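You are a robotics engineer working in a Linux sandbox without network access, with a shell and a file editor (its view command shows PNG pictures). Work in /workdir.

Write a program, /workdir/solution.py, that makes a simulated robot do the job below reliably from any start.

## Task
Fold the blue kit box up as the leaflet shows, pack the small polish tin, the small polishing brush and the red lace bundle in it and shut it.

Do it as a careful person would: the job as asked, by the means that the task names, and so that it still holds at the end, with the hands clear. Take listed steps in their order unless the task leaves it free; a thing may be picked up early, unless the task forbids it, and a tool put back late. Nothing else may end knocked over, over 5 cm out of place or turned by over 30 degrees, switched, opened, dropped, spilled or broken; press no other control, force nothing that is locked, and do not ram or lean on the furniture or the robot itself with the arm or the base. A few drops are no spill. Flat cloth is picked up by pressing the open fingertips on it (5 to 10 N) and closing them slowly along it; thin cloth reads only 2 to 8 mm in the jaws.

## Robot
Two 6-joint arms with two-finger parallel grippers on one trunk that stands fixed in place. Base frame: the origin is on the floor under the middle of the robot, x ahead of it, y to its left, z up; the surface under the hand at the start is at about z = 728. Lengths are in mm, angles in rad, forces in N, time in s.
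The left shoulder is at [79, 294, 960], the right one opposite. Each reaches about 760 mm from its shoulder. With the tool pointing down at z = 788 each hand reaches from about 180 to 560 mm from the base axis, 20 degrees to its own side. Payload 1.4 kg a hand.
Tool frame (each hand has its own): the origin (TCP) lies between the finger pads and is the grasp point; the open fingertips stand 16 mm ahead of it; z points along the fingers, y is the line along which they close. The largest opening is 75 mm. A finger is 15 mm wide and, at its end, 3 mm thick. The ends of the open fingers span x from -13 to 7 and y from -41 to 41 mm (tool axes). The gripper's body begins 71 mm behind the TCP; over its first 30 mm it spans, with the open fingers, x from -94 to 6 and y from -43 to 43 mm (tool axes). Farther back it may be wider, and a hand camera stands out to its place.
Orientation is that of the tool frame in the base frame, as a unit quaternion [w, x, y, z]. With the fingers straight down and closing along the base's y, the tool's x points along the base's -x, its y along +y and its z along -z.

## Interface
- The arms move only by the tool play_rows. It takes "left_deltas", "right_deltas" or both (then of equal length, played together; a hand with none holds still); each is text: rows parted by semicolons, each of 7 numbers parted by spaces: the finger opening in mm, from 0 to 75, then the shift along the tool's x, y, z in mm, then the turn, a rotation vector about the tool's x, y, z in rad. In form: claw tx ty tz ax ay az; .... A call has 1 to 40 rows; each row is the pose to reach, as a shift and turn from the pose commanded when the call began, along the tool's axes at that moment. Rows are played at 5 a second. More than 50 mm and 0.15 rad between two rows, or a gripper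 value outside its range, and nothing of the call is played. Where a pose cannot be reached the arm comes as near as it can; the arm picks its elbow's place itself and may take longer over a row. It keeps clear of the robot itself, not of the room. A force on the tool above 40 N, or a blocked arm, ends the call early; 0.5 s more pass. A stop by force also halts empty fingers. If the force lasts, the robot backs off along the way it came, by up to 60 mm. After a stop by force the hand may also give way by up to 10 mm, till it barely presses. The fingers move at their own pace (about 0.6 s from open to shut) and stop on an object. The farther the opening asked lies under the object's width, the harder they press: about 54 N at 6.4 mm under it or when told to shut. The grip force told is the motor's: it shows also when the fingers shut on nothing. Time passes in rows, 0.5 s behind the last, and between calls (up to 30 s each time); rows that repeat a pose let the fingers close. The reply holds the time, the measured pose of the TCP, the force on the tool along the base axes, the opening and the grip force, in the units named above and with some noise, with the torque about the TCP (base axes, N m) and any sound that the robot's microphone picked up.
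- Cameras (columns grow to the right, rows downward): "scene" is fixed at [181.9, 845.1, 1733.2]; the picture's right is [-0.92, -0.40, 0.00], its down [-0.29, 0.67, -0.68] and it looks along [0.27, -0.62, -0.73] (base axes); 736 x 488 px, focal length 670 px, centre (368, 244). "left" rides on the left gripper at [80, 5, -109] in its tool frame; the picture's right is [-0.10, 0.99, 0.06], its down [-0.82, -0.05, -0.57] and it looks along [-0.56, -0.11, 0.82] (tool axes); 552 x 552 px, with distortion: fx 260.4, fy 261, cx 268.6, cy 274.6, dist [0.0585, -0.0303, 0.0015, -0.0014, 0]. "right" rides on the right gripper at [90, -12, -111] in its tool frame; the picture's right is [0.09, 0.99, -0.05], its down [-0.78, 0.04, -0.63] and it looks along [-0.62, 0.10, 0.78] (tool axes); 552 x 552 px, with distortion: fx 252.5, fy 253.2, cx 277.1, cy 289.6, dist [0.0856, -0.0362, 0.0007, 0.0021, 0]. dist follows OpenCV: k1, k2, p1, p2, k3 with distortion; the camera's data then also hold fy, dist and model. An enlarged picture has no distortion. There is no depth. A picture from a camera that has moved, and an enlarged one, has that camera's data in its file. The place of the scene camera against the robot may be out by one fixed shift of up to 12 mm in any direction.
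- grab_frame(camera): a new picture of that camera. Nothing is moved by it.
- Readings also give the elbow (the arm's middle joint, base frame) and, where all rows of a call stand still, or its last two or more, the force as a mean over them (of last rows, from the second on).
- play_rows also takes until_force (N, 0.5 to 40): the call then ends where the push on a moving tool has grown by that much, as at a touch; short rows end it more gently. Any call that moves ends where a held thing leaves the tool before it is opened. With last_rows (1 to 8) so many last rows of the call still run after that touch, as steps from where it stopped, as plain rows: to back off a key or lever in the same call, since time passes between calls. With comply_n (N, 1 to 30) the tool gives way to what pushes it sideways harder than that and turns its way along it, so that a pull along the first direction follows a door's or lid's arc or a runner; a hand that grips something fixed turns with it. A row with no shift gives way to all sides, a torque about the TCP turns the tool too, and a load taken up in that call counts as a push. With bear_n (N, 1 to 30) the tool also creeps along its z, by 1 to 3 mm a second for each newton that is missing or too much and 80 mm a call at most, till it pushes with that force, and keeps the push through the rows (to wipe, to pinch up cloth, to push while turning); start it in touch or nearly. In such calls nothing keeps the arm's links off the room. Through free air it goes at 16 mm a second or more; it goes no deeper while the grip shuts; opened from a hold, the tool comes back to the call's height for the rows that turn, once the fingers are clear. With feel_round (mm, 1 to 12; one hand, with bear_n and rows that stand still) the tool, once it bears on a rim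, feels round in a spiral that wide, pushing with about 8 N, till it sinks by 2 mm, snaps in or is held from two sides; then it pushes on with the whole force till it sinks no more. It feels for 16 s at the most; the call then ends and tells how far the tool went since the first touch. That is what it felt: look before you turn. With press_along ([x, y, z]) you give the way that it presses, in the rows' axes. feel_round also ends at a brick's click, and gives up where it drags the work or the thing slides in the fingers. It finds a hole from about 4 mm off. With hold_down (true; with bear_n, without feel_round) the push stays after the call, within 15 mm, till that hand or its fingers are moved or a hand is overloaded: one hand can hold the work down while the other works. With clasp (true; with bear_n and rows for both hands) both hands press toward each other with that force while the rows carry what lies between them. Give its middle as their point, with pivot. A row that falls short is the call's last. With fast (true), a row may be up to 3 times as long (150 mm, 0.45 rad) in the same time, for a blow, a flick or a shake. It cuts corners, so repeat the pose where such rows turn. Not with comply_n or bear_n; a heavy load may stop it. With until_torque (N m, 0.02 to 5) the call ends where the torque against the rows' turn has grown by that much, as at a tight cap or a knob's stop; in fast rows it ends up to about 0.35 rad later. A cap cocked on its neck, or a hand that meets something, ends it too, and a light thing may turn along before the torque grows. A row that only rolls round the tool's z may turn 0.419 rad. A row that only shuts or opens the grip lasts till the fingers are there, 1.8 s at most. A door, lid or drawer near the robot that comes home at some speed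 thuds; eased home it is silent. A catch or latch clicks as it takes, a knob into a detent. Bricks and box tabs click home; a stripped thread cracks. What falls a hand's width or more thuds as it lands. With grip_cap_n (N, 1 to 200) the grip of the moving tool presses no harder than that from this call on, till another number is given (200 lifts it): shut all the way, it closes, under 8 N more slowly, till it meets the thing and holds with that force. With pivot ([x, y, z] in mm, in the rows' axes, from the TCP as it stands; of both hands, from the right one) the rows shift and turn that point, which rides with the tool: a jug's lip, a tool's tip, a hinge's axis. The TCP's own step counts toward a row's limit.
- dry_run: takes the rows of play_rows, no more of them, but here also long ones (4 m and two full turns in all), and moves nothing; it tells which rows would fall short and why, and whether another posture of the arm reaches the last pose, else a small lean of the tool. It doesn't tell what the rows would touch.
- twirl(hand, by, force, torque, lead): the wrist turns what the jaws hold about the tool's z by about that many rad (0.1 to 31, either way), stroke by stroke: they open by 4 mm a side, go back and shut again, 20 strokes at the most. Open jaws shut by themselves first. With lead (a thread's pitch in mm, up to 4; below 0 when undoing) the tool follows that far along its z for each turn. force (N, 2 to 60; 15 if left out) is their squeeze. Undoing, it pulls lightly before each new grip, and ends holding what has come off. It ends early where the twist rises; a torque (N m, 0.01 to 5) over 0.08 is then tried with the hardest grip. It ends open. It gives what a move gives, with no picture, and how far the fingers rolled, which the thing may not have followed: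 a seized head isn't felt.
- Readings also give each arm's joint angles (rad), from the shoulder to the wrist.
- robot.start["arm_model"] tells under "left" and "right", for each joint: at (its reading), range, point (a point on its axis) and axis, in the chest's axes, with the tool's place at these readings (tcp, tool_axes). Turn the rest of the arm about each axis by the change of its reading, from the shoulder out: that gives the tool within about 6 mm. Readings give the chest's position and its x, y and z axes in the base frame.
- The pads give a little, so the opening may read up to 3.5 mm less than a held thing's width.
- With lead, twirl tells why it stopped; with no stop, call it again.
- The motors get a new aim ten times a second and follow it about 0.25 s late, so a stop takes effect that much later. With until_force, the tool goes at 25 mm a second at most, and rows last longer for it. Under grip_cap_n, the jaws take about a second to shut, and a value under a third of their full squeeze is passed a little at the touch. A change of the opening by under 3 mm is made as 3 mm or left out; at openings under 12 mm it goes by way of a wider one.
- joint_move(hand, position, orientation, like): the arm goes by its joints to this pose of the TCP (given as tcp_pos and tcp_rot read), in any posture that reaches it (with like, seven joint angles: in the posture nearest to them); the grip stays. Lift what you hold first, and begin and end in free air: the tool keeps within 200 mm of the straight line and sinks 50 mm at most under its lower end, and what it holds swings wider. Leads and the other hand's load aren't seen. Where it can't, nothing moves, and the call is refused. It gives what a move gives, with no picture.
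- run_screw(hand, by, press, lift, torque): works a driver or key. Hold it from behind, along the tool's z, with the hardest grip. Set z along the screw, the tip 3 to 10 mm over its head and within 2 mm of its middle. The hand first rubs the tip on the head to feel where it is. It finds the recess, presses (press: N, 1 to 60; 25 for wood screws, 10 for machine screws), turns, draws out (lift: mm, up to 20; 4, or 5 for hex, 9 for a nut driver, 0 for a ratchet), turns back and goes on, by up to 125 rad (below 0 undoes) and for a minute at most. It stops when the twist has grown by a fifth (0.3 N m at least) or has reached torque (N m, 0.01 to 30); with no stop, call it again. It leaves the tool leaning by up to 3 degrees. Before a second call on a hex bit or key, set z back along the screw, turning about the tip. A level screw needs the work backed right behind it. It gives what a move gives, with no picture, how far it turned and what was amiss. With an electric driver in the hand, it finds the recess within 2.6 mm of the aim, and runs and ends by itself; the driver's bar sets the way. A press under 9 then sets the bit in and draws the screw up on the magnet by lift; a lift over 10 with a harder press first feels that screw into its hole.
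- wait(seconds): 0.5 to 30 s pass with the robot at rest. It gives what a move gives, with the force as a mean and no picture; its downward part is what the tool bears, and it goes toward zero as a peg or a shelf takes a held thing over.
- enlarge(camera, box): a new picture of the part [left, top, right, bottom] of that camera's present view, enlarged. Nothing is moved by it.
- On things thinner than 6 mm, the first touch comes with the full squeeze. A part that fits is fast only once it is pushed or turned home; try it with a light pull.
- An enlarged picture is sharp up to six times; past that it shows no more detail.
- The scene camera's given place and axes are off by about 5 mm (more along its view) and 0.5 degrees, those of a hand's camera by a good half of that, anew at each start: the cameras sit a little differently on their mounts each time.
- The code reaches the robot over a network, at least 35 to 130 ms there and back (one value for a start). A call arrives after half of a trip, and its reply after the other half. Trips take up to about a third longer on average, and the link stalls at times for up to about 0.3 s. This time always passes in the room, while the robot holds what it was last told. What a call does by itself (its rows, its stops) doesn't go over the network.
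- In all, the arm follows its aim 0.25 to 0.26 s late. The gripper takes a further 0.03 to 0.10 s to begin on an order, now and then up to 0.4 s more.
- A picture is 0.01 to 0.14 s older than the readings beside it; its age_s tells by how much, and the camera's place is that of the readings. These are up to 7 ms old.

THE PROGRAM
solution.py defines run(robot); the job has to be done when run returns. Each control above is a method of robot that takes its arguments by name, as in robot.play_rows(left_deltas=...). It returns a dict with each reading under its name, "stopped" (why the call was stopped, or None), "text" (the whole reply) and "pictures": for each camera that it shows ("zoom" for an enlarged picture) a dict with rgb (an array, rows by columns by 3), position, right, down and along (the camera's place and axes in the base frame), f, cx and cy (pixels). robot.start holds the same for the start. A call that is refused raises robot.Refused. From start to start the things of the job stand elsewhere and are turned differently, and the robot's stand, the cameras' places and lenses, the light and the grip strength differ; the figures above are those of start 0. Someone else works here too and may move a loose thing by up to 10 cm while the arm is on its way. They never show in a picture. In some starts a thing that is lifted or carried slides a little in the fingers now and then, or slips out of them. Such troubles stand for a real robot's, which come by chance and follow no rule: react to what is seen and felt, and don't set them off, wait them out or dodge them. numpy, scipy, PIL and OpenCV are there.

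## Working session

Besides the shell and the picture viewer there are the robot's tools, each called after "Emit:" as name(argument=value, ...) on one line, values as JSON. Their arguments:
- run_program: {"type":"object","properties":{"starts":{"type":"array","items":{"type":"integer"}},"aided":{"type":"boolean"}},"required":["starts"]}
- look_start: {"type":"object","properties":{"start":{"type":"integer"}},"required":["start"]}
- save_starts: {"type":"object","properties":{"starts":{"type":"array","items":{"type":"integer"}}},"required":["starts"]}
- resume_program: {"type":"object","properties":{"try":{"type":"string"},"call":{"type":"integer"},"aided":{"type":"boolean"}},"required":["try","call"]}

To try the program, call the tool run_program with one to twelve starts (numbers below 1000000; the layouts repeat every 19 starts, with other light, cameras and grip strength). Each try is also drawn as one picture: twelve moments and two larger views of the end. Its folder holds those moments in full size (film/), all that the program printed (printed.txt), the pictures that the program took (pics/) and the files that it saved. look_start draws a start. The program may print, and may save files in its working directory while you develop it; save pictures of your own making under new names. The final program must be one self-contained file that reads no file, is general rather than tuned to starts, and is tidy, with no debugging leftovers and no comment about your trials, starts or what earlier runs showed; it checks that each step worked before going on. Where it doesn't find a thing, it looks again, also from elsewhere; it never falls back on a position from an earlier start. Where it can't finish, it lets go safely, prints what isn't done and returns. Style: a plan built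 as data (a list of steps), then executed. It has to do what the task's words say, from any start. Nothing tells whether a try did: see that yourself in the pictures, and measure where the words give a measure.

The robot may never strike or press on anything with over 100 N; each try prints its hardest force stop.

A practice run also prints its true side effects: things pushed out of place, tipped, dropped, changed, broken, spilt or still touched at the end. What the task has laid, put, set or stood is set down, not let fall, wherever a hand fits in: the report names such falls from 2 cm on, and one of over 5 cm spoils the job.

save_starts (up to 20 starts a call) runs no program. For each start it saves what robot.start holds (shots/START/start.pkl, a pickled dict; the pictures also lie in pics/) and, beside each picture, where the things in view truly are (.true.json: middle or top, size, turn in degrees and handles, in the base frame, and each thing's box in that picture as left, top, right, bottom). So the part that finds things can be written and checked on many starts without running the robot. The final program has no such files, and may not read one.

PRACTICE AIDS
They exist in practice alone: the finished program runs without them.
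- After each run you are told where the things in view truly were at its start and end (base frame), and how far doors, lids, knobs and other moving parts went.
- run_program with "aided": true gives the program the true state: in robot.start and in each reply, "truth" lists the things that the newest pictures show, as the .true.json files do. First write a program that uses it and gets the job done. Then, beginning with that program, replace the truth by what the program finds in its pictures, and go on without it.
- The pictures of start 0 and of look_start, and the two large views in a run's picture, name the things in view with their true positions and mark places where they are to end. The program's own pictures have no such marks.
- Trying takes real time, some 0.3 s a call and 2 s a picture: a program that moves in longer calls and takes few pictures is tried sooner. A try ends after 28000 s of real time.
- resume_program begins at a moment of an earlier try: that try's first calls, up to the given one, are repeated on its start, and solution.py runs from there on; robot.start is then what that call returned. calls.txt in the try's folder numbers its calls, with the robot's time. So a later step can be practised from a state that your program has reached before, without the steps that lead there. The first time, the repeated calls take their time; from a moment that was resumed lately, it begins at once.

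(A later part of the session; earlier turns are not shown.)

```bash
cd /workdir; cat src/c_view.py src/d_things.py
```

```text
# ---------------------------------------------------------------- pictures

def sample(image, pixels):
    """The image at these pixel positions, 0 outside it."""
    if not pixels.size:
        return np.zeros(pixels.shape[:-1])
    grid = pixels.astype(np.float32).reshape(-1, pixels.shape[-2], 2)
    return cv2.remap(image, grid, None, cv2.INTER_LINEAR).reshape(pixels.shape[:-1] + image.shape[2:])


def blur(image, sigma):
    return cv2.GaussianBlur(image.astype(np.float32), (0, 0), sigma)


def fill(image, points, value=1):
    cv2.fillConvexPoly(image, cv2.convexHull(np.rint(np.clip(points, -4000, 4000) * 8).astype(np.int32)), value, shift=3)


class Grid:
    """A square raster over the table; columns run along the base's x, rows along its y."""

    def __init__(self, middle, reach, cell):
        self.cell, self.corner = cell, np.asarray(middle[:2], float) - reach
        steps = [np.arange(0, 2 * r, cell) for r in np.broadcast_to(reach, 2)]
        self.xy = np.stack(np.meshgrid(*steps), -1) + self.corner
        self.shape = self.xy.shape[:2]

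    def at(self, z):
        return np.dstack([self.xy, np.full(self.shape, z)])

    def cells(self, points):
        return (points[..., :2] - self.corner) / self.cell

    def paint(self, solids):
        image = np.zeros(self.shape, np.float32)
        for solid in solids:
            fill(image, self.cells(solid))
        return image


class View:
    """A hand camera's picture, with the arm's readings at that moment."""

    def __init__(self, picture, arm, other):
        self.arm, self.joints, self.sense = arm, arm.joints, arm.sense
        tip, axes = arm.forward(arm.joints)
        self.eye = (picture['position'] - tip) @ axes
        self.lens = axes.T @ np.array([picture[k] for k in ('right', 'down', 'along')]).T
        self.focal, self.centre = vec(picture['f'], picture.get('fy', picture['f'])), vec(picture['cx'], picture['cy']) - .5
        self.distortion = picture.get('dist', np.zeros(5))
        self.wobble = np.zeros(6)           # this picture's own error of pose
        self.rgb = blur(picture['rgb'], .7)
        self.free = self.unhidden(other)
        red, blue = self.rgb[..., 0], self.rgb[..., 2]
        tint = np.log((blue + 4) / (red + 4))
        seen = tint[self.free > 0]
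        card = np.clip(np.median(seen[seen > np.percentile(seen, 99) - .3]), .5, 1.1)
        wood = np.median(np.r_[seen[seen < card - .9], card - 1.2])
        self.tint = ((tint - wood) / (card - wood)).astype(np.float32)      # 0 on wood, 1 on card
        self.blueness = (blue - np.exp(wood) * red).astype(np.float32)

    def unhidden(self, other):
        """1 where the picture shows neither this hand nor the other arm."""
        free, half = np.ones(self.rgb.shape[:2], np.float32), self.arm.gap / 2
        finger = [(5, -1, 1), (5, 4, 1), (-6, -1, 1), (-6, 4, 1), (9, -2, -30), (8, 14, -40), (6, -4, -80), (6, 26, -80),
                  (-60, -2, -68), (-60, 24, -68)]
        parts = [[(x, s * (half + y), z) for x, y, z in finger] for s in (1, -1)]
        parts += [[(x, y, z) for x in (8, -94) for y in (-62, 0, 62) for z in (-76, -150)]]
        for part in parts:
            fill(free, self.pixels((part - self.eye) @ self.lens), 0)
        eye, axes = self.camera()
        for *middle, radius in other.balls(Goal(*other.pose(), other.gap)):
            local = (middle - eye) @ axes
            if local[2] > radius:
                ring = np.array([rot(local, a) @ unit(np.cross(local, X)) for a in range(0, 360, 30)])
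                fill(free, self.pixels(local + (radius + 6) * ring), 0)
        return cv2.erode(free, np.ones((9, 9)), borderValue=0)

    def camera(self):
        tip, axes = self.arm.pose(self.joints, self.sense)
        error = self.arm.error[LENS]
        return (tip + axes @ (self.eye + error[:3]) + self.wobble[:3],
                exp(self.wobble[3:]) @ axes @ exp(error[3:]) @ self.lens)

    def pixels(self, local):
        k1, k2, p1, p2, k3 = self.distortion
        x, y = np.moveaxis(local[..., :2] / np.maximum(local[..., 2:], 1), -1, 0)
        r = np.minimum(x * x + y * y, 2.6)
        gain, near = 1 + k1 * r + k2 * r ** 2 + k3 * r ** 3, r < 2.6
        return self.centre + self.focal * np.stack([x * gain + near * (2 * p1 * x * y + p2 * (r + 2 * x * x)),
                                                    y * gain + near * (2 * p2 * x * y + p1 * (r + 2 * y * y))], -1)

    def project(self, points):
        eye, axes = self.camera()
        return self.pixels((points - eye) @ axes)

    def shadow(self, points, z):
        """Where the lines of sight through the points meet the level z."""
        eye = self.camera()[0]
        return eye + (points - eye) * (eye[2] - z) / np.maximum(eye[2] - points[..., 2:], 20)

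    def find_edges(self, pixels, out, reach):
        """How far along its way out the blue ends near each pixel, and whether it does."""
        steps = np.arange(-reach - 2.5, reach + 2.6, .5)
        lines = pixels[:, None] + out[:, None] * steps[:, None]
        blue, tint, free = (sample(image, lines) for image in (self.blueness, self.tint, self.free))
        drop = (blue[:, 2:-6] - blue[:, 6:-2]) / (np.abs(blue[:, :-8]) + 8)
        real = (tint[:, :-8] > .65) & (tint[:, :-8] - tint[:, 7:-1] > .22) & (tint[:, 7:-1] < .68) & (free[:, 8:] > .5)
        merit = (drop * real * (1 - .5 * (steps[4:-4] / reach) ** 2))[:, 1:-1]
        row, best = np.arange(len(pixels)), merit.argmax(1) + 1
        before, peak, after = (drop[row, best + k] for k in (-1, 0, 1))
        nudge = np.clip((before - after) / (2 * (before - 2 * peak + after) - 1e-6), -1, 1)
        return steps[4:-4][best] + .5 * nudge, merit[row, best - 1] > .15


# ------------------------------------------------------------ finding the box

WOBBLE = vec(.4, .4, .4, .002, .002, .002)


def match_silhouette(box, views, reach, turns):
    """The box, shifted and turned so that it covers most blue and least else in the views."""
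    grid = Grid(box.origin, reach + 290, 5)
    stencil, best = Grid(box.origin, 290, 5), (-np.inf, box)
    maps = [sample(np.interp(v.tint, (.2, .45, .65, .85), (-1, -.2, -.2, 1)).astype(np.float32) * v.free,
                   v.project(grid.at(box.origin[2]))) for v in views]
    for turn in turns:
        turned = Box(box.origin, wrap(box.yaw + turn), box.angles)
        solids = turned.solids()
        cuts = np.cumsum([len(solid) for solid in solids])[:-1]
        score = sum(cv2.matchTemplate(
            image, stencil.paint(np.split(v.shadow(np.concatenate(solids), box.origin[2]), cuts)), cv2.TM_CCORR)
            for v, image in zip(views, maps))
        _, top, _, cell = cv2.minMaxLoc(score)
        if top > best[0]:
            turned.origin[:2] += vec(*cell) * grid.cell - reach
            best = top, turned
    return best[1], best[0] * grid.cell ** 2


def support(box, views, names=PANELS, reach=2):
    """How many edge points of these panels the views should show, and how many they do."""
    due = met = 0
    for view in views:
        points, out, _ = box.edges(view, names)
        due, met = due + len(points), met + view.find_edges(view.project(points), out, reach)[1].sum()
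    return due, met


def merit(box, views, names=PANELS, reach=2):
    due, met = support(box, views, names, reach)
    return met - .3 * due


def scan_crease(box, views, crease):
    """If the views do not bear out the crease's angle, sets it to the one that they bear out best."""
    names, guess, merits = [n for n in PANELS if crease in lineage(n)], box.angles[crease], {}
    due, met = support(box, views, names)
    if met < .7 * due - 3:
        for box.angles[crease] in np.arange(-24, 125, 4):
            merits[box.angles[crease]] = merit(box, views, names, 3) - .03 * abs(box.angles[crease] - guess)
        box.angles[crease] = float(max(merits, key=merits.get))


class Fit:
    """Least squares over the box, each view's wobble and, if asked for, the errors of both arms."""

    def __init__(self, box, views, spread, doubts=None):
        self.box, self.views = box, views
        self.arms = list(doubts or ())
        blocks = [np.diag(np.r_[spread] ** 2.0), *(doubts or {}).values()]
        blocks += [np.diag((WOBBLE if doubts else 2 * WOBBLE) ** 2)] * len(views)
        ends = np.cumsum([len(block) for block in blocks])
        self.parts = {key: slice(a, b) for key, a, b in zip([box, *self.arms, *views], [0, *ends], ends)}
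        self.prior = self.weight = block_diag(*map(np.linalg.inv, blocks))
        self.change = np.zeros(ends[-1])

    def slopes(self, view, points, out, owners):
        """How far each point moves along its way in the picture, for each unknown."""
        pixels = view.project(points + np.r_[np.zeros((1, 3)), .01 * np.eye(3)][:, None])
        pull = 100 * ((pixels[1:] - pixels[0]) * out).sum(-1).T
        slopes, frames = np.zeros((len(points), len(self.change))), self.box.frames()
        slopes[:, :3], slopes[:, 3] = pull, np.radians(np.cross(points - self.box.origin, pull)[:, 2])
        for k, crease in enumerate(CREASES):
            (turn, shift), panel = frames[crease], PANELS[crease]
            moved = np.isin(owners, [n for n in PANELS if crease in lineage(n)])
            slopes[:, 4 + k] = moved * np.radians(np.cross(points - turn @ panel.point - shift, pull) @ turn @ panel.axis)
        slopes[:, self.parts[view]] = -np.c_[pull, np.cross(points - view.camera()[0], pull)]
        if self.arms:
            slopes[:, self.parts[view.arm]] = slopes[:, self.parts[view]] @ view.arm.sensitivity(view.joints, view.sense, view.camera()[0])
        return slopes

    def solve(self, slopes, misses, scale):
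        """One robust step that moves the points by their misses."""
        slopes, misses, step = np.concatenate(slopes), np.concatenate(misses), np.zeros(len(self.change))
        for width in (3 * scale, 1.5 * scale, scale, scale):
            weighted = slopes.T * (.1 / width ** 2 / (1 + ((misses - slopes @ step) / width) ** 2) ** 2)
            self.weight = self.prior + weighted @ slopes
            step = np.linalg.solve(self.weight, weighted @ misses - self.prior @ self.change)
        self.apply(step)

    def apply(self, step):
        self.change = self.change + step
        self.box.origin, self.box.yaw = self.box.origin + step[:3], self.box.yaw + step[3]
        for crease, more in zip(CREASES, step[4:]):
            self.box.angles[crease] += more
        for arm in self.arms:
            arm.error = arm.error + step[self.parts[arm]]
        for view in self.views:
            view.wobble = view.wobble + step[self.parts[view]]

    def undo(self):
        self.apply(-self.change)

    def doubt(self, arm):
        return np.linalg.inv(self.weight)[self.parts[arm], self.parts[arm]]

    def touch(self, arm, height):
        """Takes in that the fingertips now stand this high over the table."""
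        tip, slope = arm.pose()[0], np.zeros(len(self.change))
        slope[2] = -1
        slope[self.parts[arm]][:LENS.start] = arm.sensitivity(arm.joints, arm.sense, tip)[2, :LENS.start]
        self.weight = self.weight + np.outer(slope, slope) / .3 ** 2
        self.apply(np.linalg.solve(self.weight, slope) * (self.box.origin[2] + height - tip[2]) / .3 ** 2)

    def pull_to(self, sightings):
        """Roughly brings the box to where each view by itself shows it."""
        aims = {view: view.project(np.concatenate(seen.solids())) for view, seen in sightings.items()}
        for _ in range(4):
            slopes, misses = [], []
            for view, aim in aims.items():
                keep = sample(view.free, aim) > .5
                points = np.concatenate(self.box.solids())[keep]
                for way in np.eye(2):
                    slopes.append(self.slopes(view, points, way, np.array(['floor'] * len(points))))
                    misses.append((aim[keep] - view.project(points)) @ way)
            self.solve(slopes, misses, max(8, np.abs(np.concatenate(misses)).mean()))

    def follow_edges(self, reaches):
        for reach in reaches:
            slopes, misses = [], []
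            for view in self.views:
                points, out, owners = self.box.edges(view)
                miss, met = view.find_edges(view.project(points), out, reach)
                slopes.append(self.slopes(view, points[met], out[met], owners[met]))
                misses.append(miss[met])
            self.solve(slopes, misses, max(reach / 4, .7))


def fit_blank(guess, views, doubts, z_spread):
    """Fits the flat blank, which lies near the guess, together with the errors of the arms."""
    sightings = {view: match_silhouette(guess, [view], 60, range(-12, 13, 3)) for view in views}
    sightings = {view: box for view, (box, area) in sightings.items() if area > 9000}
    fit = Fit(guess, list(sightings), [300, 300, z_spread, 60] + [.01] * len(CREASES), doubts)
    if sightings:
        fit.pull_to(sightings)
        fit.follow_edges((16, 12, 8, 5, 3, 3))
    return fit


def find_blank(views, doubts, z):
    """The fit of the flat blank, wherever and whichever way round it lies."""
    first = match_silhouette(Box((420, 0, z), 0), views, 320, range(0, 360, 6))[0]
    second = match_silhouette(first.with_middle(first.middle, first.yaw + 180), views, 60, range(-12, 13, 6))[0]
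    merits = []
    for guess in first, second:
        fit = fit_blank(guess, views, doubts, 8)
        merits.append(support(guess, views)[1])
        fit.undo()
    if max(merits) < 200:
        raise Failed('the flat box is not seen')
    return fit_blank((first, second)[np.argmax(merits)], views, doubts, 8)


def refit_box(box, views, loose=()):
    """The box, drawn onto the edges near it."""
    box = Box(box.origin, box.yaw, box.angles)
    for view in views:
        view.wobble = np.zeros(6)
    Fit(box, views, [6, 6, .3, 3] + [10 if crease in loose else 4 for crease in CREASES]).follow_edges((10, 7, 5, 3, 3))
    return box


def measure_box(last, views, expected):
    """The box as the views show it: folded as expected or as before, in its place or, failing that, moved."""
    hoped, fits = Box(last.origin, last.yaw, {**last.angles, **expected}), []
    for moved in False, True:
        for guess in (last, hoped) if expected else (last,):
            box = refit_box(match_silhouette(guess, views, 150, range(-69, 70, 3))[0] if moved else guess, views, expected)
            fits.append(Box(box.origin, box.yaw, box.angles))
            for crease in CREASES:
                scan_crease(box, views, crease)
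            fits.append(refit_box(box, views))
        best = max(fits[::-1], key=lambda fit: merit(fit, views))
        due, met = support(best, views)
        if met > max(.75 * due, 100):
            break
    if met < max(.45 * due, 100):
        raise Failed('the box is not seen clearly')
    return best


# ------------------------------------------------- finding the things to pack

def ring(size, off, count):
    """Points round an upright capsule of this length and width, by so much outside its outline."""
    radius, half = size[1] / 2, (size[0] - size[1]) / 2
    along = np.arange(count // 2) / (count // 2) * (np.pi * radius + 2 * half)
    angle = np.minimum(along / radius, np.pi)
    x = half - np.maximum(along - np.pi * radius, 0) + (radius + off) * np.sin(angle)
    return np.r_[(side := np.c_[x, -(radius + off) * np.cos(angle)]), -side]


def weakest(values, share):
    """The mean of the smallest values along the first axis."""
    return np.sort(values, axis=0)[:int(share * len(values))].mean(0)


def tin_likeness(probe, size):
    """A disc full of lettering, with a pale ring and a dark rim, on plain ground."""
    busy = weakest(probe('busy', np.r_[ring(size, -5, 12), ring(size, -17, 6)]), .5)
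    rim, pale = (probe('light', ring(size, off, 16)) for off in (-.5, -4.3))
    return (4 * (busy - weakest(probe('busy', ring(size, 19, 16)), .85)) + weakest(pale - rim, .8) / 2
            + np.minimum(weakest(probe('light', ring(size, 13, 16)) - rim, .6), .15))


def brush_likeness(probe, size):
    """Plain, yellowish wood that is lighter than its bristles and the shade round it."""
    inner, outer = ring(size, -5, 20), ring(size, 2, 20)
    shade = np.minimum(probe('light', outer), probe('low', ring(size, -2, 20)))
    yellower = np.minimum(probe('yellow', inner) - probe('yellow', ring(size, 5, 20)), .25)
    return (weakest(np.minimum(probe('light', inner) - shade, .4) + yellower, .7)
            - 3 * probe('busy', ring(size, -13, 10)).mean(0) - probe('yellow', inner).std(0))


def laces_likeness(probe, size):
    """Two red ends with a white band between them."""
    ends = probe('red', [(x, y) for x in (-27, -20, 20, 27) for y in (-8, 8)] + [(-35, 0), (35, 0)])
    band = probe('red', [(x, y) for x in (-8, 8) for y in (-8, 8)])
    return weakest(ends, .7) - np.maximum(probe('red', ring(size, 6, 16)).mean(0), band.mean(0) + .2)


def packed_likeness(probe, size):
    """Anything of that shape against the blue card."""
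    return weakest(probe('bare', ring(size, -5, 20)), .8) - weakest(probe('bare', ring(size, 5, 20)), .8)


@dataclass(frozen=True)
class Thing:
    name: str
    size: tuple
    likeness: callable
    least: float            # the likeness under which it counts as not seen
    column: float           # where along the box it is packed

    @property
    def round(self):
        return self.size[0] == self.size[1]


TIN = Thing('polish tin', (51, 51, 19), tin_likeness, .12, 0)
BRUSH = Thing('polishing brush', (86, 30, 22), brush_likeness, .08, 55)
LACES = Thing('lace bundle', (80, 27, 18), laces_likeness, .3, 55)
THINGS = LACES, BRUSH, TIN


def likeness_maps(thing, views, grid, z, headings):
    """How much each cell looks like the thing at each heading, over the views that see it from above."""
    margin = int(60 / grid.cell) + 1
    rows, columns = grid.shape
    reach = (vec(columns, rows) / 2 + margin) * grid.cell
    wide = Grid(grid.corner - margin * grid.cell + reach, reach, grid.cell)
    total, weights = np.zeros((len(headings), rows, columns)), np.full(grid.shape, .1)
    for view in views:
        points, eye = wide.at(z + thing.size[2] - 3), view.camera()[0]
        pixels = view.project(points)
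        seen = cv2.distanceTransform(np.uint8(sample(view.free, pixels) > .5), cv2.DIST_L2, 3) * grid.cell
        steep = (eye[2] - z) / np.linalg.norm(eye - grid.at(z), axis=-1)
        weight = (seen[margin:-margin, margin:-margin] > thing.size[0] / 2) * np.clip(steep - .55, 0, 1) ** 2 * 5
        if not weight.any():
            continue
        red, green, blue = np.moveaxis(np.log(blur(sample(view.rgb, pixels), 1.3 / grid.cell) + 6), -1, 0)
        maps = {'light': green, 'yellow': (red + green) / 2 - blue, 'red': red - green,
                'bare': blur(sample(view.tint, pixels) < .6, 2 / grid.cell),
                'low': np.log(sample(view.rgb, view.project(wide.at(z + 4)))[..., 1] + 6),
                'busy': blur(np.minimum(np.hypot(*np.gradient(green)) / grid.cell, .06), 3 / grid.cell)}
        for k, heading in enumerate(headings):
            def probe(kind, spots):
                spots = np.asarray(spots) @ rot(Z, heading)[:2, :2].T / grid.cell + margin + vec(columns - 1, rows - 1) / 2
                return np.array([cv2.getRectSubPix(maps[kind], (columns, rows), tuple(spot)) for spot in spots])
            total[k] += weight * thing.likeness(probe, thing.size)
        weights += weight
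    return total / weights


@dataclass
class Place:
    """The middle of a thing's underside, and the heading of its long side."""
    at: np.ndarray
    heading: float

    def outline(self, thing, margin=0):
        return ring(thing.size, margin, 20) @ rot(Z, self.heading)[:2, :2].T + self.at[:2]


def find_thing(thing, views, grid, z, allowed=True):
    """Where on the grid the views show the thing, or None."""
    headings = np.arange(0, 180, 180 if thing.round else 10)
    for _ in range(2):
        maps = likeness_maps(thing, views, grid, z, headings) * allowed
        k, *cell = np.unravel_index(maps.argmax(), maps.shape)
        place = Place(vec(*grid.xy[tuple(cell)], z), headings[k])
        grid, headings, allowed = Grid(place.at, 6, 1), place.heading + np.arange(-8, 9, 2), True
    return place if maps.max() > thing.least else None


def find_things(views, box, known):
    """The known places, and those of the other things that the views show beside the box."""
    grid, places = Grid((490, 20), vec(310, 570), 3), dict(known)
    for thing in [thing for thing in THINGS if thing not in known]:
        taken = box.solids() + [place.outline(other) for other, place in places.items()]
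        place = find_thing(thing, views, grid, box.origin[2], distance_to(grid.paint(taken), grid) > 10)
        if place:
            places[thing] = place
    return places


def find_in_box(thing, views, box, others):
    """Where the views show the thing on the box's floor, beside the others' outlines, or None."""
    grid = Grid(box.origin, 90, 3)
    allowed = grid.paint([box.spread(symmetric([(80, -45), (80, 50)]))]) * (distance_to(grid.paint(others), grid) > 9)
    return find_thing(replace(thing, likeness=packed_likeness, least=.55), views, grid, box.origin[2] + CARD, allowed)


def distance_to(mask, grid):
    """How far each cell lies outside the mask; below 0 inside it."""
    return grid.cell * sum(sign * np.minimum(cv2.distanceTransform(np.uint8(part), cv2.DIST_L2, 5), 200)
                           for sign, part in ((1, mask == 0), (-1, mask != 0)))


class TableMap:
    """How far each spot lies inside the table's edge, from what has to stay put, and from what may be tall."""
    grid = Grid((540, 0), vec(370, 620), 2.5)

    def __init__(self, views, box, places):
        grid = self.grid
        points, weights, lines, woods = grid.at(box.origin[2] + 4), [], [], []
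        for view in views:
            pixels, eye = view.project(points), view.camera()[0]
            seen = cv2.erode(sample(view.free, pixels), np.ones((9, 9))) > .99
            weights.append(seen * np.clip((eye[2] - points[..., 2]) / np.linalg.norm(eye - points, axis=-1) - .4, 0, .25))
            light = np.log(blur(sample(view.rgb, pixels)[..., 0], .6) + 8)
            line = np.maximum(cv2.morphologyEx(light, cv2.MORPH_BLACKHAT, np.ones((7, 7))), 1.3 * np.hypot(*np.gradient(light)))
            lines.append(np.minimum(cv2.dilate(line, np.ones((3, 3))), .4))
            woods.append(sample(view.tint, pixels) < .2)
        line, wood = ((np.array(weights) * values).sum(0) / (sum(weights) + .01) for values in (lines, woods))
        loose = self.away_from(box.solids() + [place.outline(thing, 10) for thing, place in places.items()]) < 12
        _, marks, sizes, _ = cv2.connectedComponentsWithStats(np.uint8((line > .13) & ~loose))
        lengths = sizes[:, 2:4].max(1) * grid.cell
        outlined = (marks > 0) & (lengths > 32)[marks]
        outlined |= grid.paint([grid.xy[marks == k] for k in np.flatnonzero((lengths > 32) & (lengths < 230))]) > 0
        bare = cv2.morphologyEx(np.uint8((wood > .6) & ~outlined | loose), cv2.MORPH_OPEN, np.ones((5, 5)))
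        regions = cv2.connectedComponents(bare, connectivity=4)[1]
        bare = regions == regions[tuple(np.rint(grid.cells(box.middle)[::-1]).astype(int))]
        self.inland = -distance_to(grid.paint([grid.xy[bare & (wood > .6)]]), grid)
        self.room = distance_to((self.inland > 15) & ~bare, grid)
        self.headroom = distance_to(cv2.morphologyEx(np.uint8((wood < .6) & ~loose), cv2.MORPH_OPEN, np.ones((11, 11))), grid)

    def away_from(self, outlines):
        return distance_to(self.grid.paint(outlines), self.grid)

    def short(self, distances, points, least):
        """By how much the worst point of each set falls short of the least distance."""
        cells = np.clip(np.rint(self.grid.cells(points)).astype(int), 0, np.subtract(self.grid.shape[::-1], 1))
        return np.maximum(least - distances[cells[..., 1], cells[..., 0]], 0).max(-1)
```

```bash
cd /workdir; cat src/e_job.py src/f_carry.py
```

```text
# ------------------------------------------------------- the hands at the box
#
# Poses are told in the box frame as for the right hand; for the left hand they are mirrored.

UPRIGHT = vec([0, -1, 0], [-1, 0, 0], [0, 0, -1])


def aim(lean=0, toward=0, spin=0):
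    """Tool axes: the wrist leans toward one heading, and the jaws close along another."""
    return rot(Z, toward) @ rot(Y, lean) @ rot(Z, spin - toward) @ UPRIGHT


def pose(point, axes, gap=0, force=(0, 0, 0), at=(0, 0, 0)):
    """The goal that brings a spot of the hand (from between its fingertips, in tool axes) to the point."""
    return Goal(point - axes @ at, axes, gap, vec(*force))


def placed(frame, hand, goal):
    """The goal in the base frame."""
    mirror = frame.axes * (-SIDE[hand], 1, 1)
    return Goal(frame.origin + mirror @ goal.tip, mirror @ goal.axes * (1, -SIDE[hand], 1), goal.gap, mirror @ goal.force)


def both(value):
    return dict.fromkeys(HANDS, value)


TABLE_FRAME = Box((0, 0, 730), -90)
ASIDE = pose((330, 300, 200), aim())
LOOKOUTS = [pose((140, 100, 150), aim(20, 0, 100)), pose((135, -15, 115), aim(0, 0, 10))]


class Job:
    """The robot and what it knows about the table."""

    def __init__(self, robot):
        self.rig = Rig(robot)
        self.arms = self.rig.arms
        self.doubts = {arm: np.diag(ERROR_SPREAD ** 2) for arm in self.arms.values()}
        self.box = self.table = self.turning_point = None
        self.places, self.stations = {}, {}

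    def move(self, paths, **pace):
        self.rig.move({hand: [placed(self.box, hand, goal) for goal in path] for hand, path in paths.items()}, **pace)

    def travel(self, goals, level=90, hold=2):
        self.rig.travel({hand: placed(self.box, hand, goal) for hand, goal in goals.items()},
                        self.box.origin[2] + level, hold)

    def local(self, hand, vector):
        return vector @ self.box.axes * (-SIDE[hand], 1, 1)

    def where(self, hand, at=(0, 0, 0)):
        """Where a spot of the hand has got to."""
        tip, axes = self.arms[hand].pose()
        return self.local(hand, tip + axes * (1, -SIDE[hand], 1) @ at - self.box.origin)

    def hold_down(self, hand, force):
        """Sets the hand down on the card under it and presses."""
        goal = self.arms[hand].goal
        goal = goal.shifted(Z * (self.box.origin[2] + CARD - goal.tip[2]))
        self.rig.move({hand: [goal, replace(goal, force=-force * Z)]}, step=6)

    def ease_off(self, hand):
        goal = self.arms[hand].goal
        self.rig.move({hand: [goal.shifted(), goal.shifted(15 * Z)]}, step=6)

    def snap(self, hands=HANDS):
        """Pictures from hands that have come to rest in free air."""
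        views = []
        for hand in hands:
            self.arms[hand].learn_friction()
            picture = self.rig.robot.grab_frame(camera=hand)['pictures'][hand]
            views.append(View(picture, self.arms[hand], self.arms[OTHER[hand]]))
        return views

    def look_from(self, poses, frame, level=90):
        views = []
        for goal in poses:
            self.rig.travel({hand: arm.eased(placed(frame, hand, goal)) for hand, arm in self.arms.items()},
                            frame.origin[2] + level, hold=4)
            views += self.snap()
        return views

    def look(self, expected):
        """Measures the box anew, beginning with the expected angles of the creases that were worked on."""
        for _ in range(2):
            last, views = self.box, self.look_from(LOOKOUTS, self.box)
            self.box = measure_box(last, views, expected)
            if self.box.is_near(last, 25, 10):
                break
        return views

    def outlines(self, but=None):
        return [place.outline(thing) for thing, place in self.places.items() if thing is not but]

    def expect_card(self, hands, thickness=CARD):
        for hand in hands:
            if not thickness - 2.2 < self.arms[hand].gap < thickness + 4:
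                raise Failed(f'the {hand} jaws read {self.arms[hand].gap:.1f} mm where they should hold {thickness:.0f} mm of card')

    def let_go(self):
        """Stops pressing, opens the jaws and draws the hands back."""
        rests = {hand: Goal(*arm.pose(), arm.goal.gap) for hand, arm in self.arms.items()}
        loose = {hand: replace(rests[hand], gap=min(arm.gap + 14 * (arm.gap > 1), 75)) for hand, arm in self.arms.items()}
        clear = {hand: arm.eased(loose[hand].drawn_back(35).raised_to(TABLE_FRAME.origin[2] + 90)) for hand, arm in self.arms.items()}
        for goals in rests, loose, clear:
            with suppress(Failed, self.rig.robot.Refused):
                self.rig.move({hand: [goal] for hand, goal in goals.items()}, step=10, hold=3)
        for hand in HANDS:
            with suppress(self.rig.robot.Refused):
                self.rig.realign(hand)


class Push:
    """Moves a hand against a resistance, adding the force that its lag asks for."""

    def __init__(self, job, hand, gain=.6):
        self.job, self.hand, self.gain, self.extra = job, hand, gain, np.zeros(3)

    def to(self, goal, low, high, axes=np.eye(3), hold=1):
        """The force is kept between low and high along the axes."""
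        force = np.clip(goal.force @ axes + self.extra, low, high)
        self.go(replace(goal, force=axes @ force), hold)
        self.extra = force + (self.gain * self.job.local(self.hand, self.job.arms[self.hand].lacking()) - goal.force) @ axes

    def go(self, goal, hold):
        self.job.move({self.hand: [goal]}, step=6, hold=hold)


class BracedPush(Push):
    """A push that the other hand takes up; the goals move along with that hand."""

    def __init__(self, job, hand):
        super().__init__(job, hand, .5)
        self.brace = job.arms[OTHER[hand]]
        self.start = self.brace.pose()

    def go(self, goal, hold):
        goal, (tip, axes) = placed(self.job.box, self.hand, goal), self.brace.pose()
        turn = exp(Z * log(axes @ self.start[1].T))
        goal.tip[:2] = (tip + turn @ (goal.tip - self.start[0]))[:2]
        self.job.rig.move({self.hand: [goal], self.brace.name: [replace(self.brace.goal, force=vec(*-goal.force[:2], -8))]},
                          step=6, hold=2)


class Hinge:
    """A crease as the hands meet it."""

    def __init__(self, point, axis, flat):
        self.point, self.axis, self.flat = vec(*point), axis, flat

    def axes(self, angle):
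        """Outward along the panel, the way that it folds, and along the crease."""
        out = rot(self.axis, angle) @ self.flat
        return np.c_[out, np.cross(self.axis, out), self.axis]

    def at(self, angle, out, ahead=0, along=0):
        return self.point + self.axes(angle) @ (out, ahead, along)

    def swing(self, goal, angle):
        turn = rot(self.axis, angle)
        return Goal(self.point + turn @ (goal.tip - self.point), turn @ goal.axes, goal.gap, turn @ goal.force)


SIDE_HINGE = Hinge((96.5, 0, 1.5), -Y, X)
FRONT_HINGE = Hinge((0, -66.5, 1.5), -X, -Y)
BACK_HINGE = Hinge((0, 66.5, 1.5), X, Y)
WING_HINGE = Hinge((92.3, 180, 1.5), -Y, X)
FINGER_BACK = (0, 1.5, 0)


# ---------------------------------------------------------- carrying things

SURVEY = [pose((130, 380, 190), aim(0, 0, -20)), ASIDE, pose((400, 420, 225), aim(0, 0, 90)),
          pose((400, 550, 230), aim(15, -90, 90)), pose((180, 550, 220), aim(15, -90, 90)), pose((180, 440, 200), aim(0, 0, 90))]
SEARCH = [pose((130, 320, 190), aim(0, 0, 60)), pose((260, 400, 190), aim()), pose((480, 330, 200), aim()),
          pose((500, 500, 225), aim(0, 0, 30)), pose((290, 580, 215), aim(15, -90, 20)), pose((130, 520, 200), aim(10, -90, 20))]
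GRIP_HEIGHT = 5.0
LOW = 32.0                                  # things are carried this high over the table


@dataclass
class Grip:
    """A way to hold a thing: the hand, its heading against the thing's, and its lean along and across the thing."""
    hand: str
    turn: float
    pitch: float
    roll: float

    def goal(self, place, gap=0, height=0):
        axes = rot(Z, place.heading + self.turn) @ rot(X, self.roll) @ rot(Y, self.pitch) @ DOWN
        return Goal(place.at + (GRIP_HEIGHT + 5 + .15 * abs(self.roll) + height) * Z + 5 * axes[:, 2], axes, gap)


def choose_grip(job, thing, targets):
    """The easiest grip that takes the thing from where it lies to one of the targets: its cost, it and that target."""
    place, options = job.places[thing], []
    leans = sorted(product((0, 10, -10, 20, -20, 30, -30), (0, 10, -10, 20, -20)), key=lambda lean: abs(lean[0]) + 3 * abs(lean[1]))
    for hand, turn in product(HANDS, range(0, 360, 30 if thing.round else 180)):
        arm = job.arms[hand]
        for pitch, roll in leans:
            grip = Grip(hand, turn, pitch, roll)
            goal = grip.goal(place, 75)
            cost = 20 * arm.strain(goal) + abs(pitch) + 3 * abs(roll) + 3 * abs(arm.solve(goal)[5])
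            cost += .1 * abs(place.at[1] - arm.foot[1])
            if not options or cost < min(option[0] for option in options):
                for rank, target in enumerate(targets(hand)):
                    options.append((cost + 20 * arm.strain(replace(grip, roll=0).goal(target, 60)) + .1 * rank, grip, target))
    return min(options, key=lambda option: option[0])


def seek(job, rounds=(SURVEY, SEARCH)):
    """Looks over the table, and from other places in each round, as long as a thing's place is not known."""
    for poses in rounds:
        if len(job.places) < len(THINGS):
            job.places = find_things(job.look_from(poses, TABLE_FRAME), job.box, job.places)
    missing = [thing.name for thing in THINGS if thing not in job.places]
    if missing:
        raise Failed('not seen: ' + ', '.join(missing))


def lies_as_seen(job, thing, grip):
    """Brings the hand over the thing and finds it anew."""
    arm, last = job.arms[grip.hand], job.places[thing]
    job.rig.travel({grip.hand: arm.eased(grip.goal(last, 75, 65)), OTHER[grip.hand]: placed(TABLE_FRAME, OTHER[grip.hand], ASIDE)},
                   last.at[2] + 100, hold=4)
    views, grid = job.snap([grip.hand]), Grid(last.at, 120, 3)
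    del job.places[thing]
    if last.at[2] > job.box.origin[2] + CARD / 2 and np.linalg.norm(last.at - job.box.origin) < 100:
        place = find_in_box(thing, views, job.box, job.outlines())
    else:
        place = find_thing(thing, views, grid, job.box.origin[2], distance_to(grid.paint(job.outlines()), grid) > 5)
    if not place:
        raise Failed(f'the {thing.name} is no longer where it was seen')
    place.heading = last.heading + (0 if thing.round else wrap(2 * (place.heading - last.heading)) / 2)
    job.places[thing] = place
    return np.linalg.norm(place.at - last.at) < 25 and abs(place.heading - last.heading) < 12


def set_down(job, thing, grip, place, height, spare):
    """Takes the held thing to the place at this height, lowers it and opens the jaws by the spare."""
    arm = job.arms[grip.hand]
    job.rig.travel({grip.hand: grip.goal(place, 0, 12)}, grip.goal(place, 0, height).tip[2])
    job.rig.move({grip.hand: [grip.goal(place)]}, step=5, hold=2)
    if arm.gap > 10:
        job.places[thing] = place
    opening = min(arm.gap + spare, 75)
    job.rig.move({grip.hand: [grip.goal(place, opening)]}, hold=3)
    job.rig.move({grip.hand: [arm.eased(grip.goal(place, opening, 60))]}, step=12)


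def move_thing(job, thing, targets, height, spare, gate=None):
    """Carries the thing to the easiest of the targets; it is kept low as far as the gate."""
    seek(job)
    for _ in range(4):
        _, grip, target = choose_grip(job, thing, targets)
        if lies_as_seen(job, thing, grip):
            break
    hand, place, level = grip.hand, job.places[thing], replace(grip, roll=0)
    arm, wide = job.arms[hand], min(thing.size[1] + 28, 75)
    job.rig.move({hand: [arm.eased(grip.goal(place, wide, 30)), grip.goal(place, wide)]}, step=10, hold=2)
    if arm.pose()[0][2] > arm.goal.tip[2] + 9:
        raise Failed(f'the fingers do not get down beside the {thing.name}')
    job.rig.move({hand: [grip.goal(place)]}, hold=5)
    if not 10 < arm.gap < thing.size[1] + 8:
        raise Failed(f'the {thing.name} is not between the fingers')
    del job.places[thing]
    try:
        if gate:
            job.rig.travel({hand: level.goal(Place(gate(place), target.heading), 0, LOW)}, grip.goal(place, 0, LOW).tip[2], hold=0)
        set_down(job, thing, level, target, height, spare)
    except Failed:
        job.rig.wait(1)
        if arm.gap > 10 and thing not in job.places:
            set_down(job, thing, grip, place, height, spare)
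        raise
    if thing not in job.places:
        raise Failed(f'the {thing.name} slipped out')


def is_packed(job, thing):
    """Whether the thing lies on the box's floor, clear of where the wings and the flap go."""
    if thing not in job.places:
        return False
    outline = (job.places[thing].outline(thing) - job.box.origin[:2]) @ job.box.axes[:2, :2]
    return (np.abs(outline - (0, 5)) < (88, 59)).all()


def berths(job, thing, hand):
    """The best free spot for the thing in the box, at the headings that it may have there."""
    def cost(option):
        x, y, turn = option
        outline = Place(job.box.spread(vec(x, y)), job.box.yaw + turn).outline(thing)
        room = min([sample(others, grid.cells(outline)).min(), 14])
        return min(abs(x + SIDE[hand] * thing.column), abs(abs(x) - thing.column) + 10) + abs(y - 4) + (90 - turn) - 15 * room

    grid = Grid(job.box.origin, 130, 2)
    others = distance_to(grid.paint(job.outlines(thing)), grid)
    x, y, turn = min([*product(range(-60, 61, 5), [4], [90]), *product(range(-35, 36, 5), range(-26, 35, 10), [0])], key=cost)
    turns = sorted(range(-150, 181, 30), key=abs) if thing.round else (0, 180)
    return [Place(job.box.origin + job.box.axes @ (x, y, CARD), job.box.yaw + turn + more) for more in turns]


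def pack(job, thing):
    def gate(place):
        return job.box.origin + job.box.axes @ (175 * np.sign((place.at - job.box.origin) @ job.box.axes[:, 0]), -10, 0)

    def check():
        views = job.look({})
        place = find_in_box(thing, views, job.box, job.outlines(thing))
        job.places.pop(thing, None)
        if place:
            job.places[thing] = place

    if thing not in job.places:
        check()
    seek(job)
    if not is_packed(job, thing):
        outside = np.linalg.norm(job.places[thing].at - job.box.origin) > 190
        move_thing(job, thing, {hand: berths(job, thing, hand) for hand in HANDS}.get, 58, 10, gate if outside else None)
        check()
    if not is_packed(job, thing):
        raise Failed(f'the {thing.name} is not seen lying well inside the box')
```

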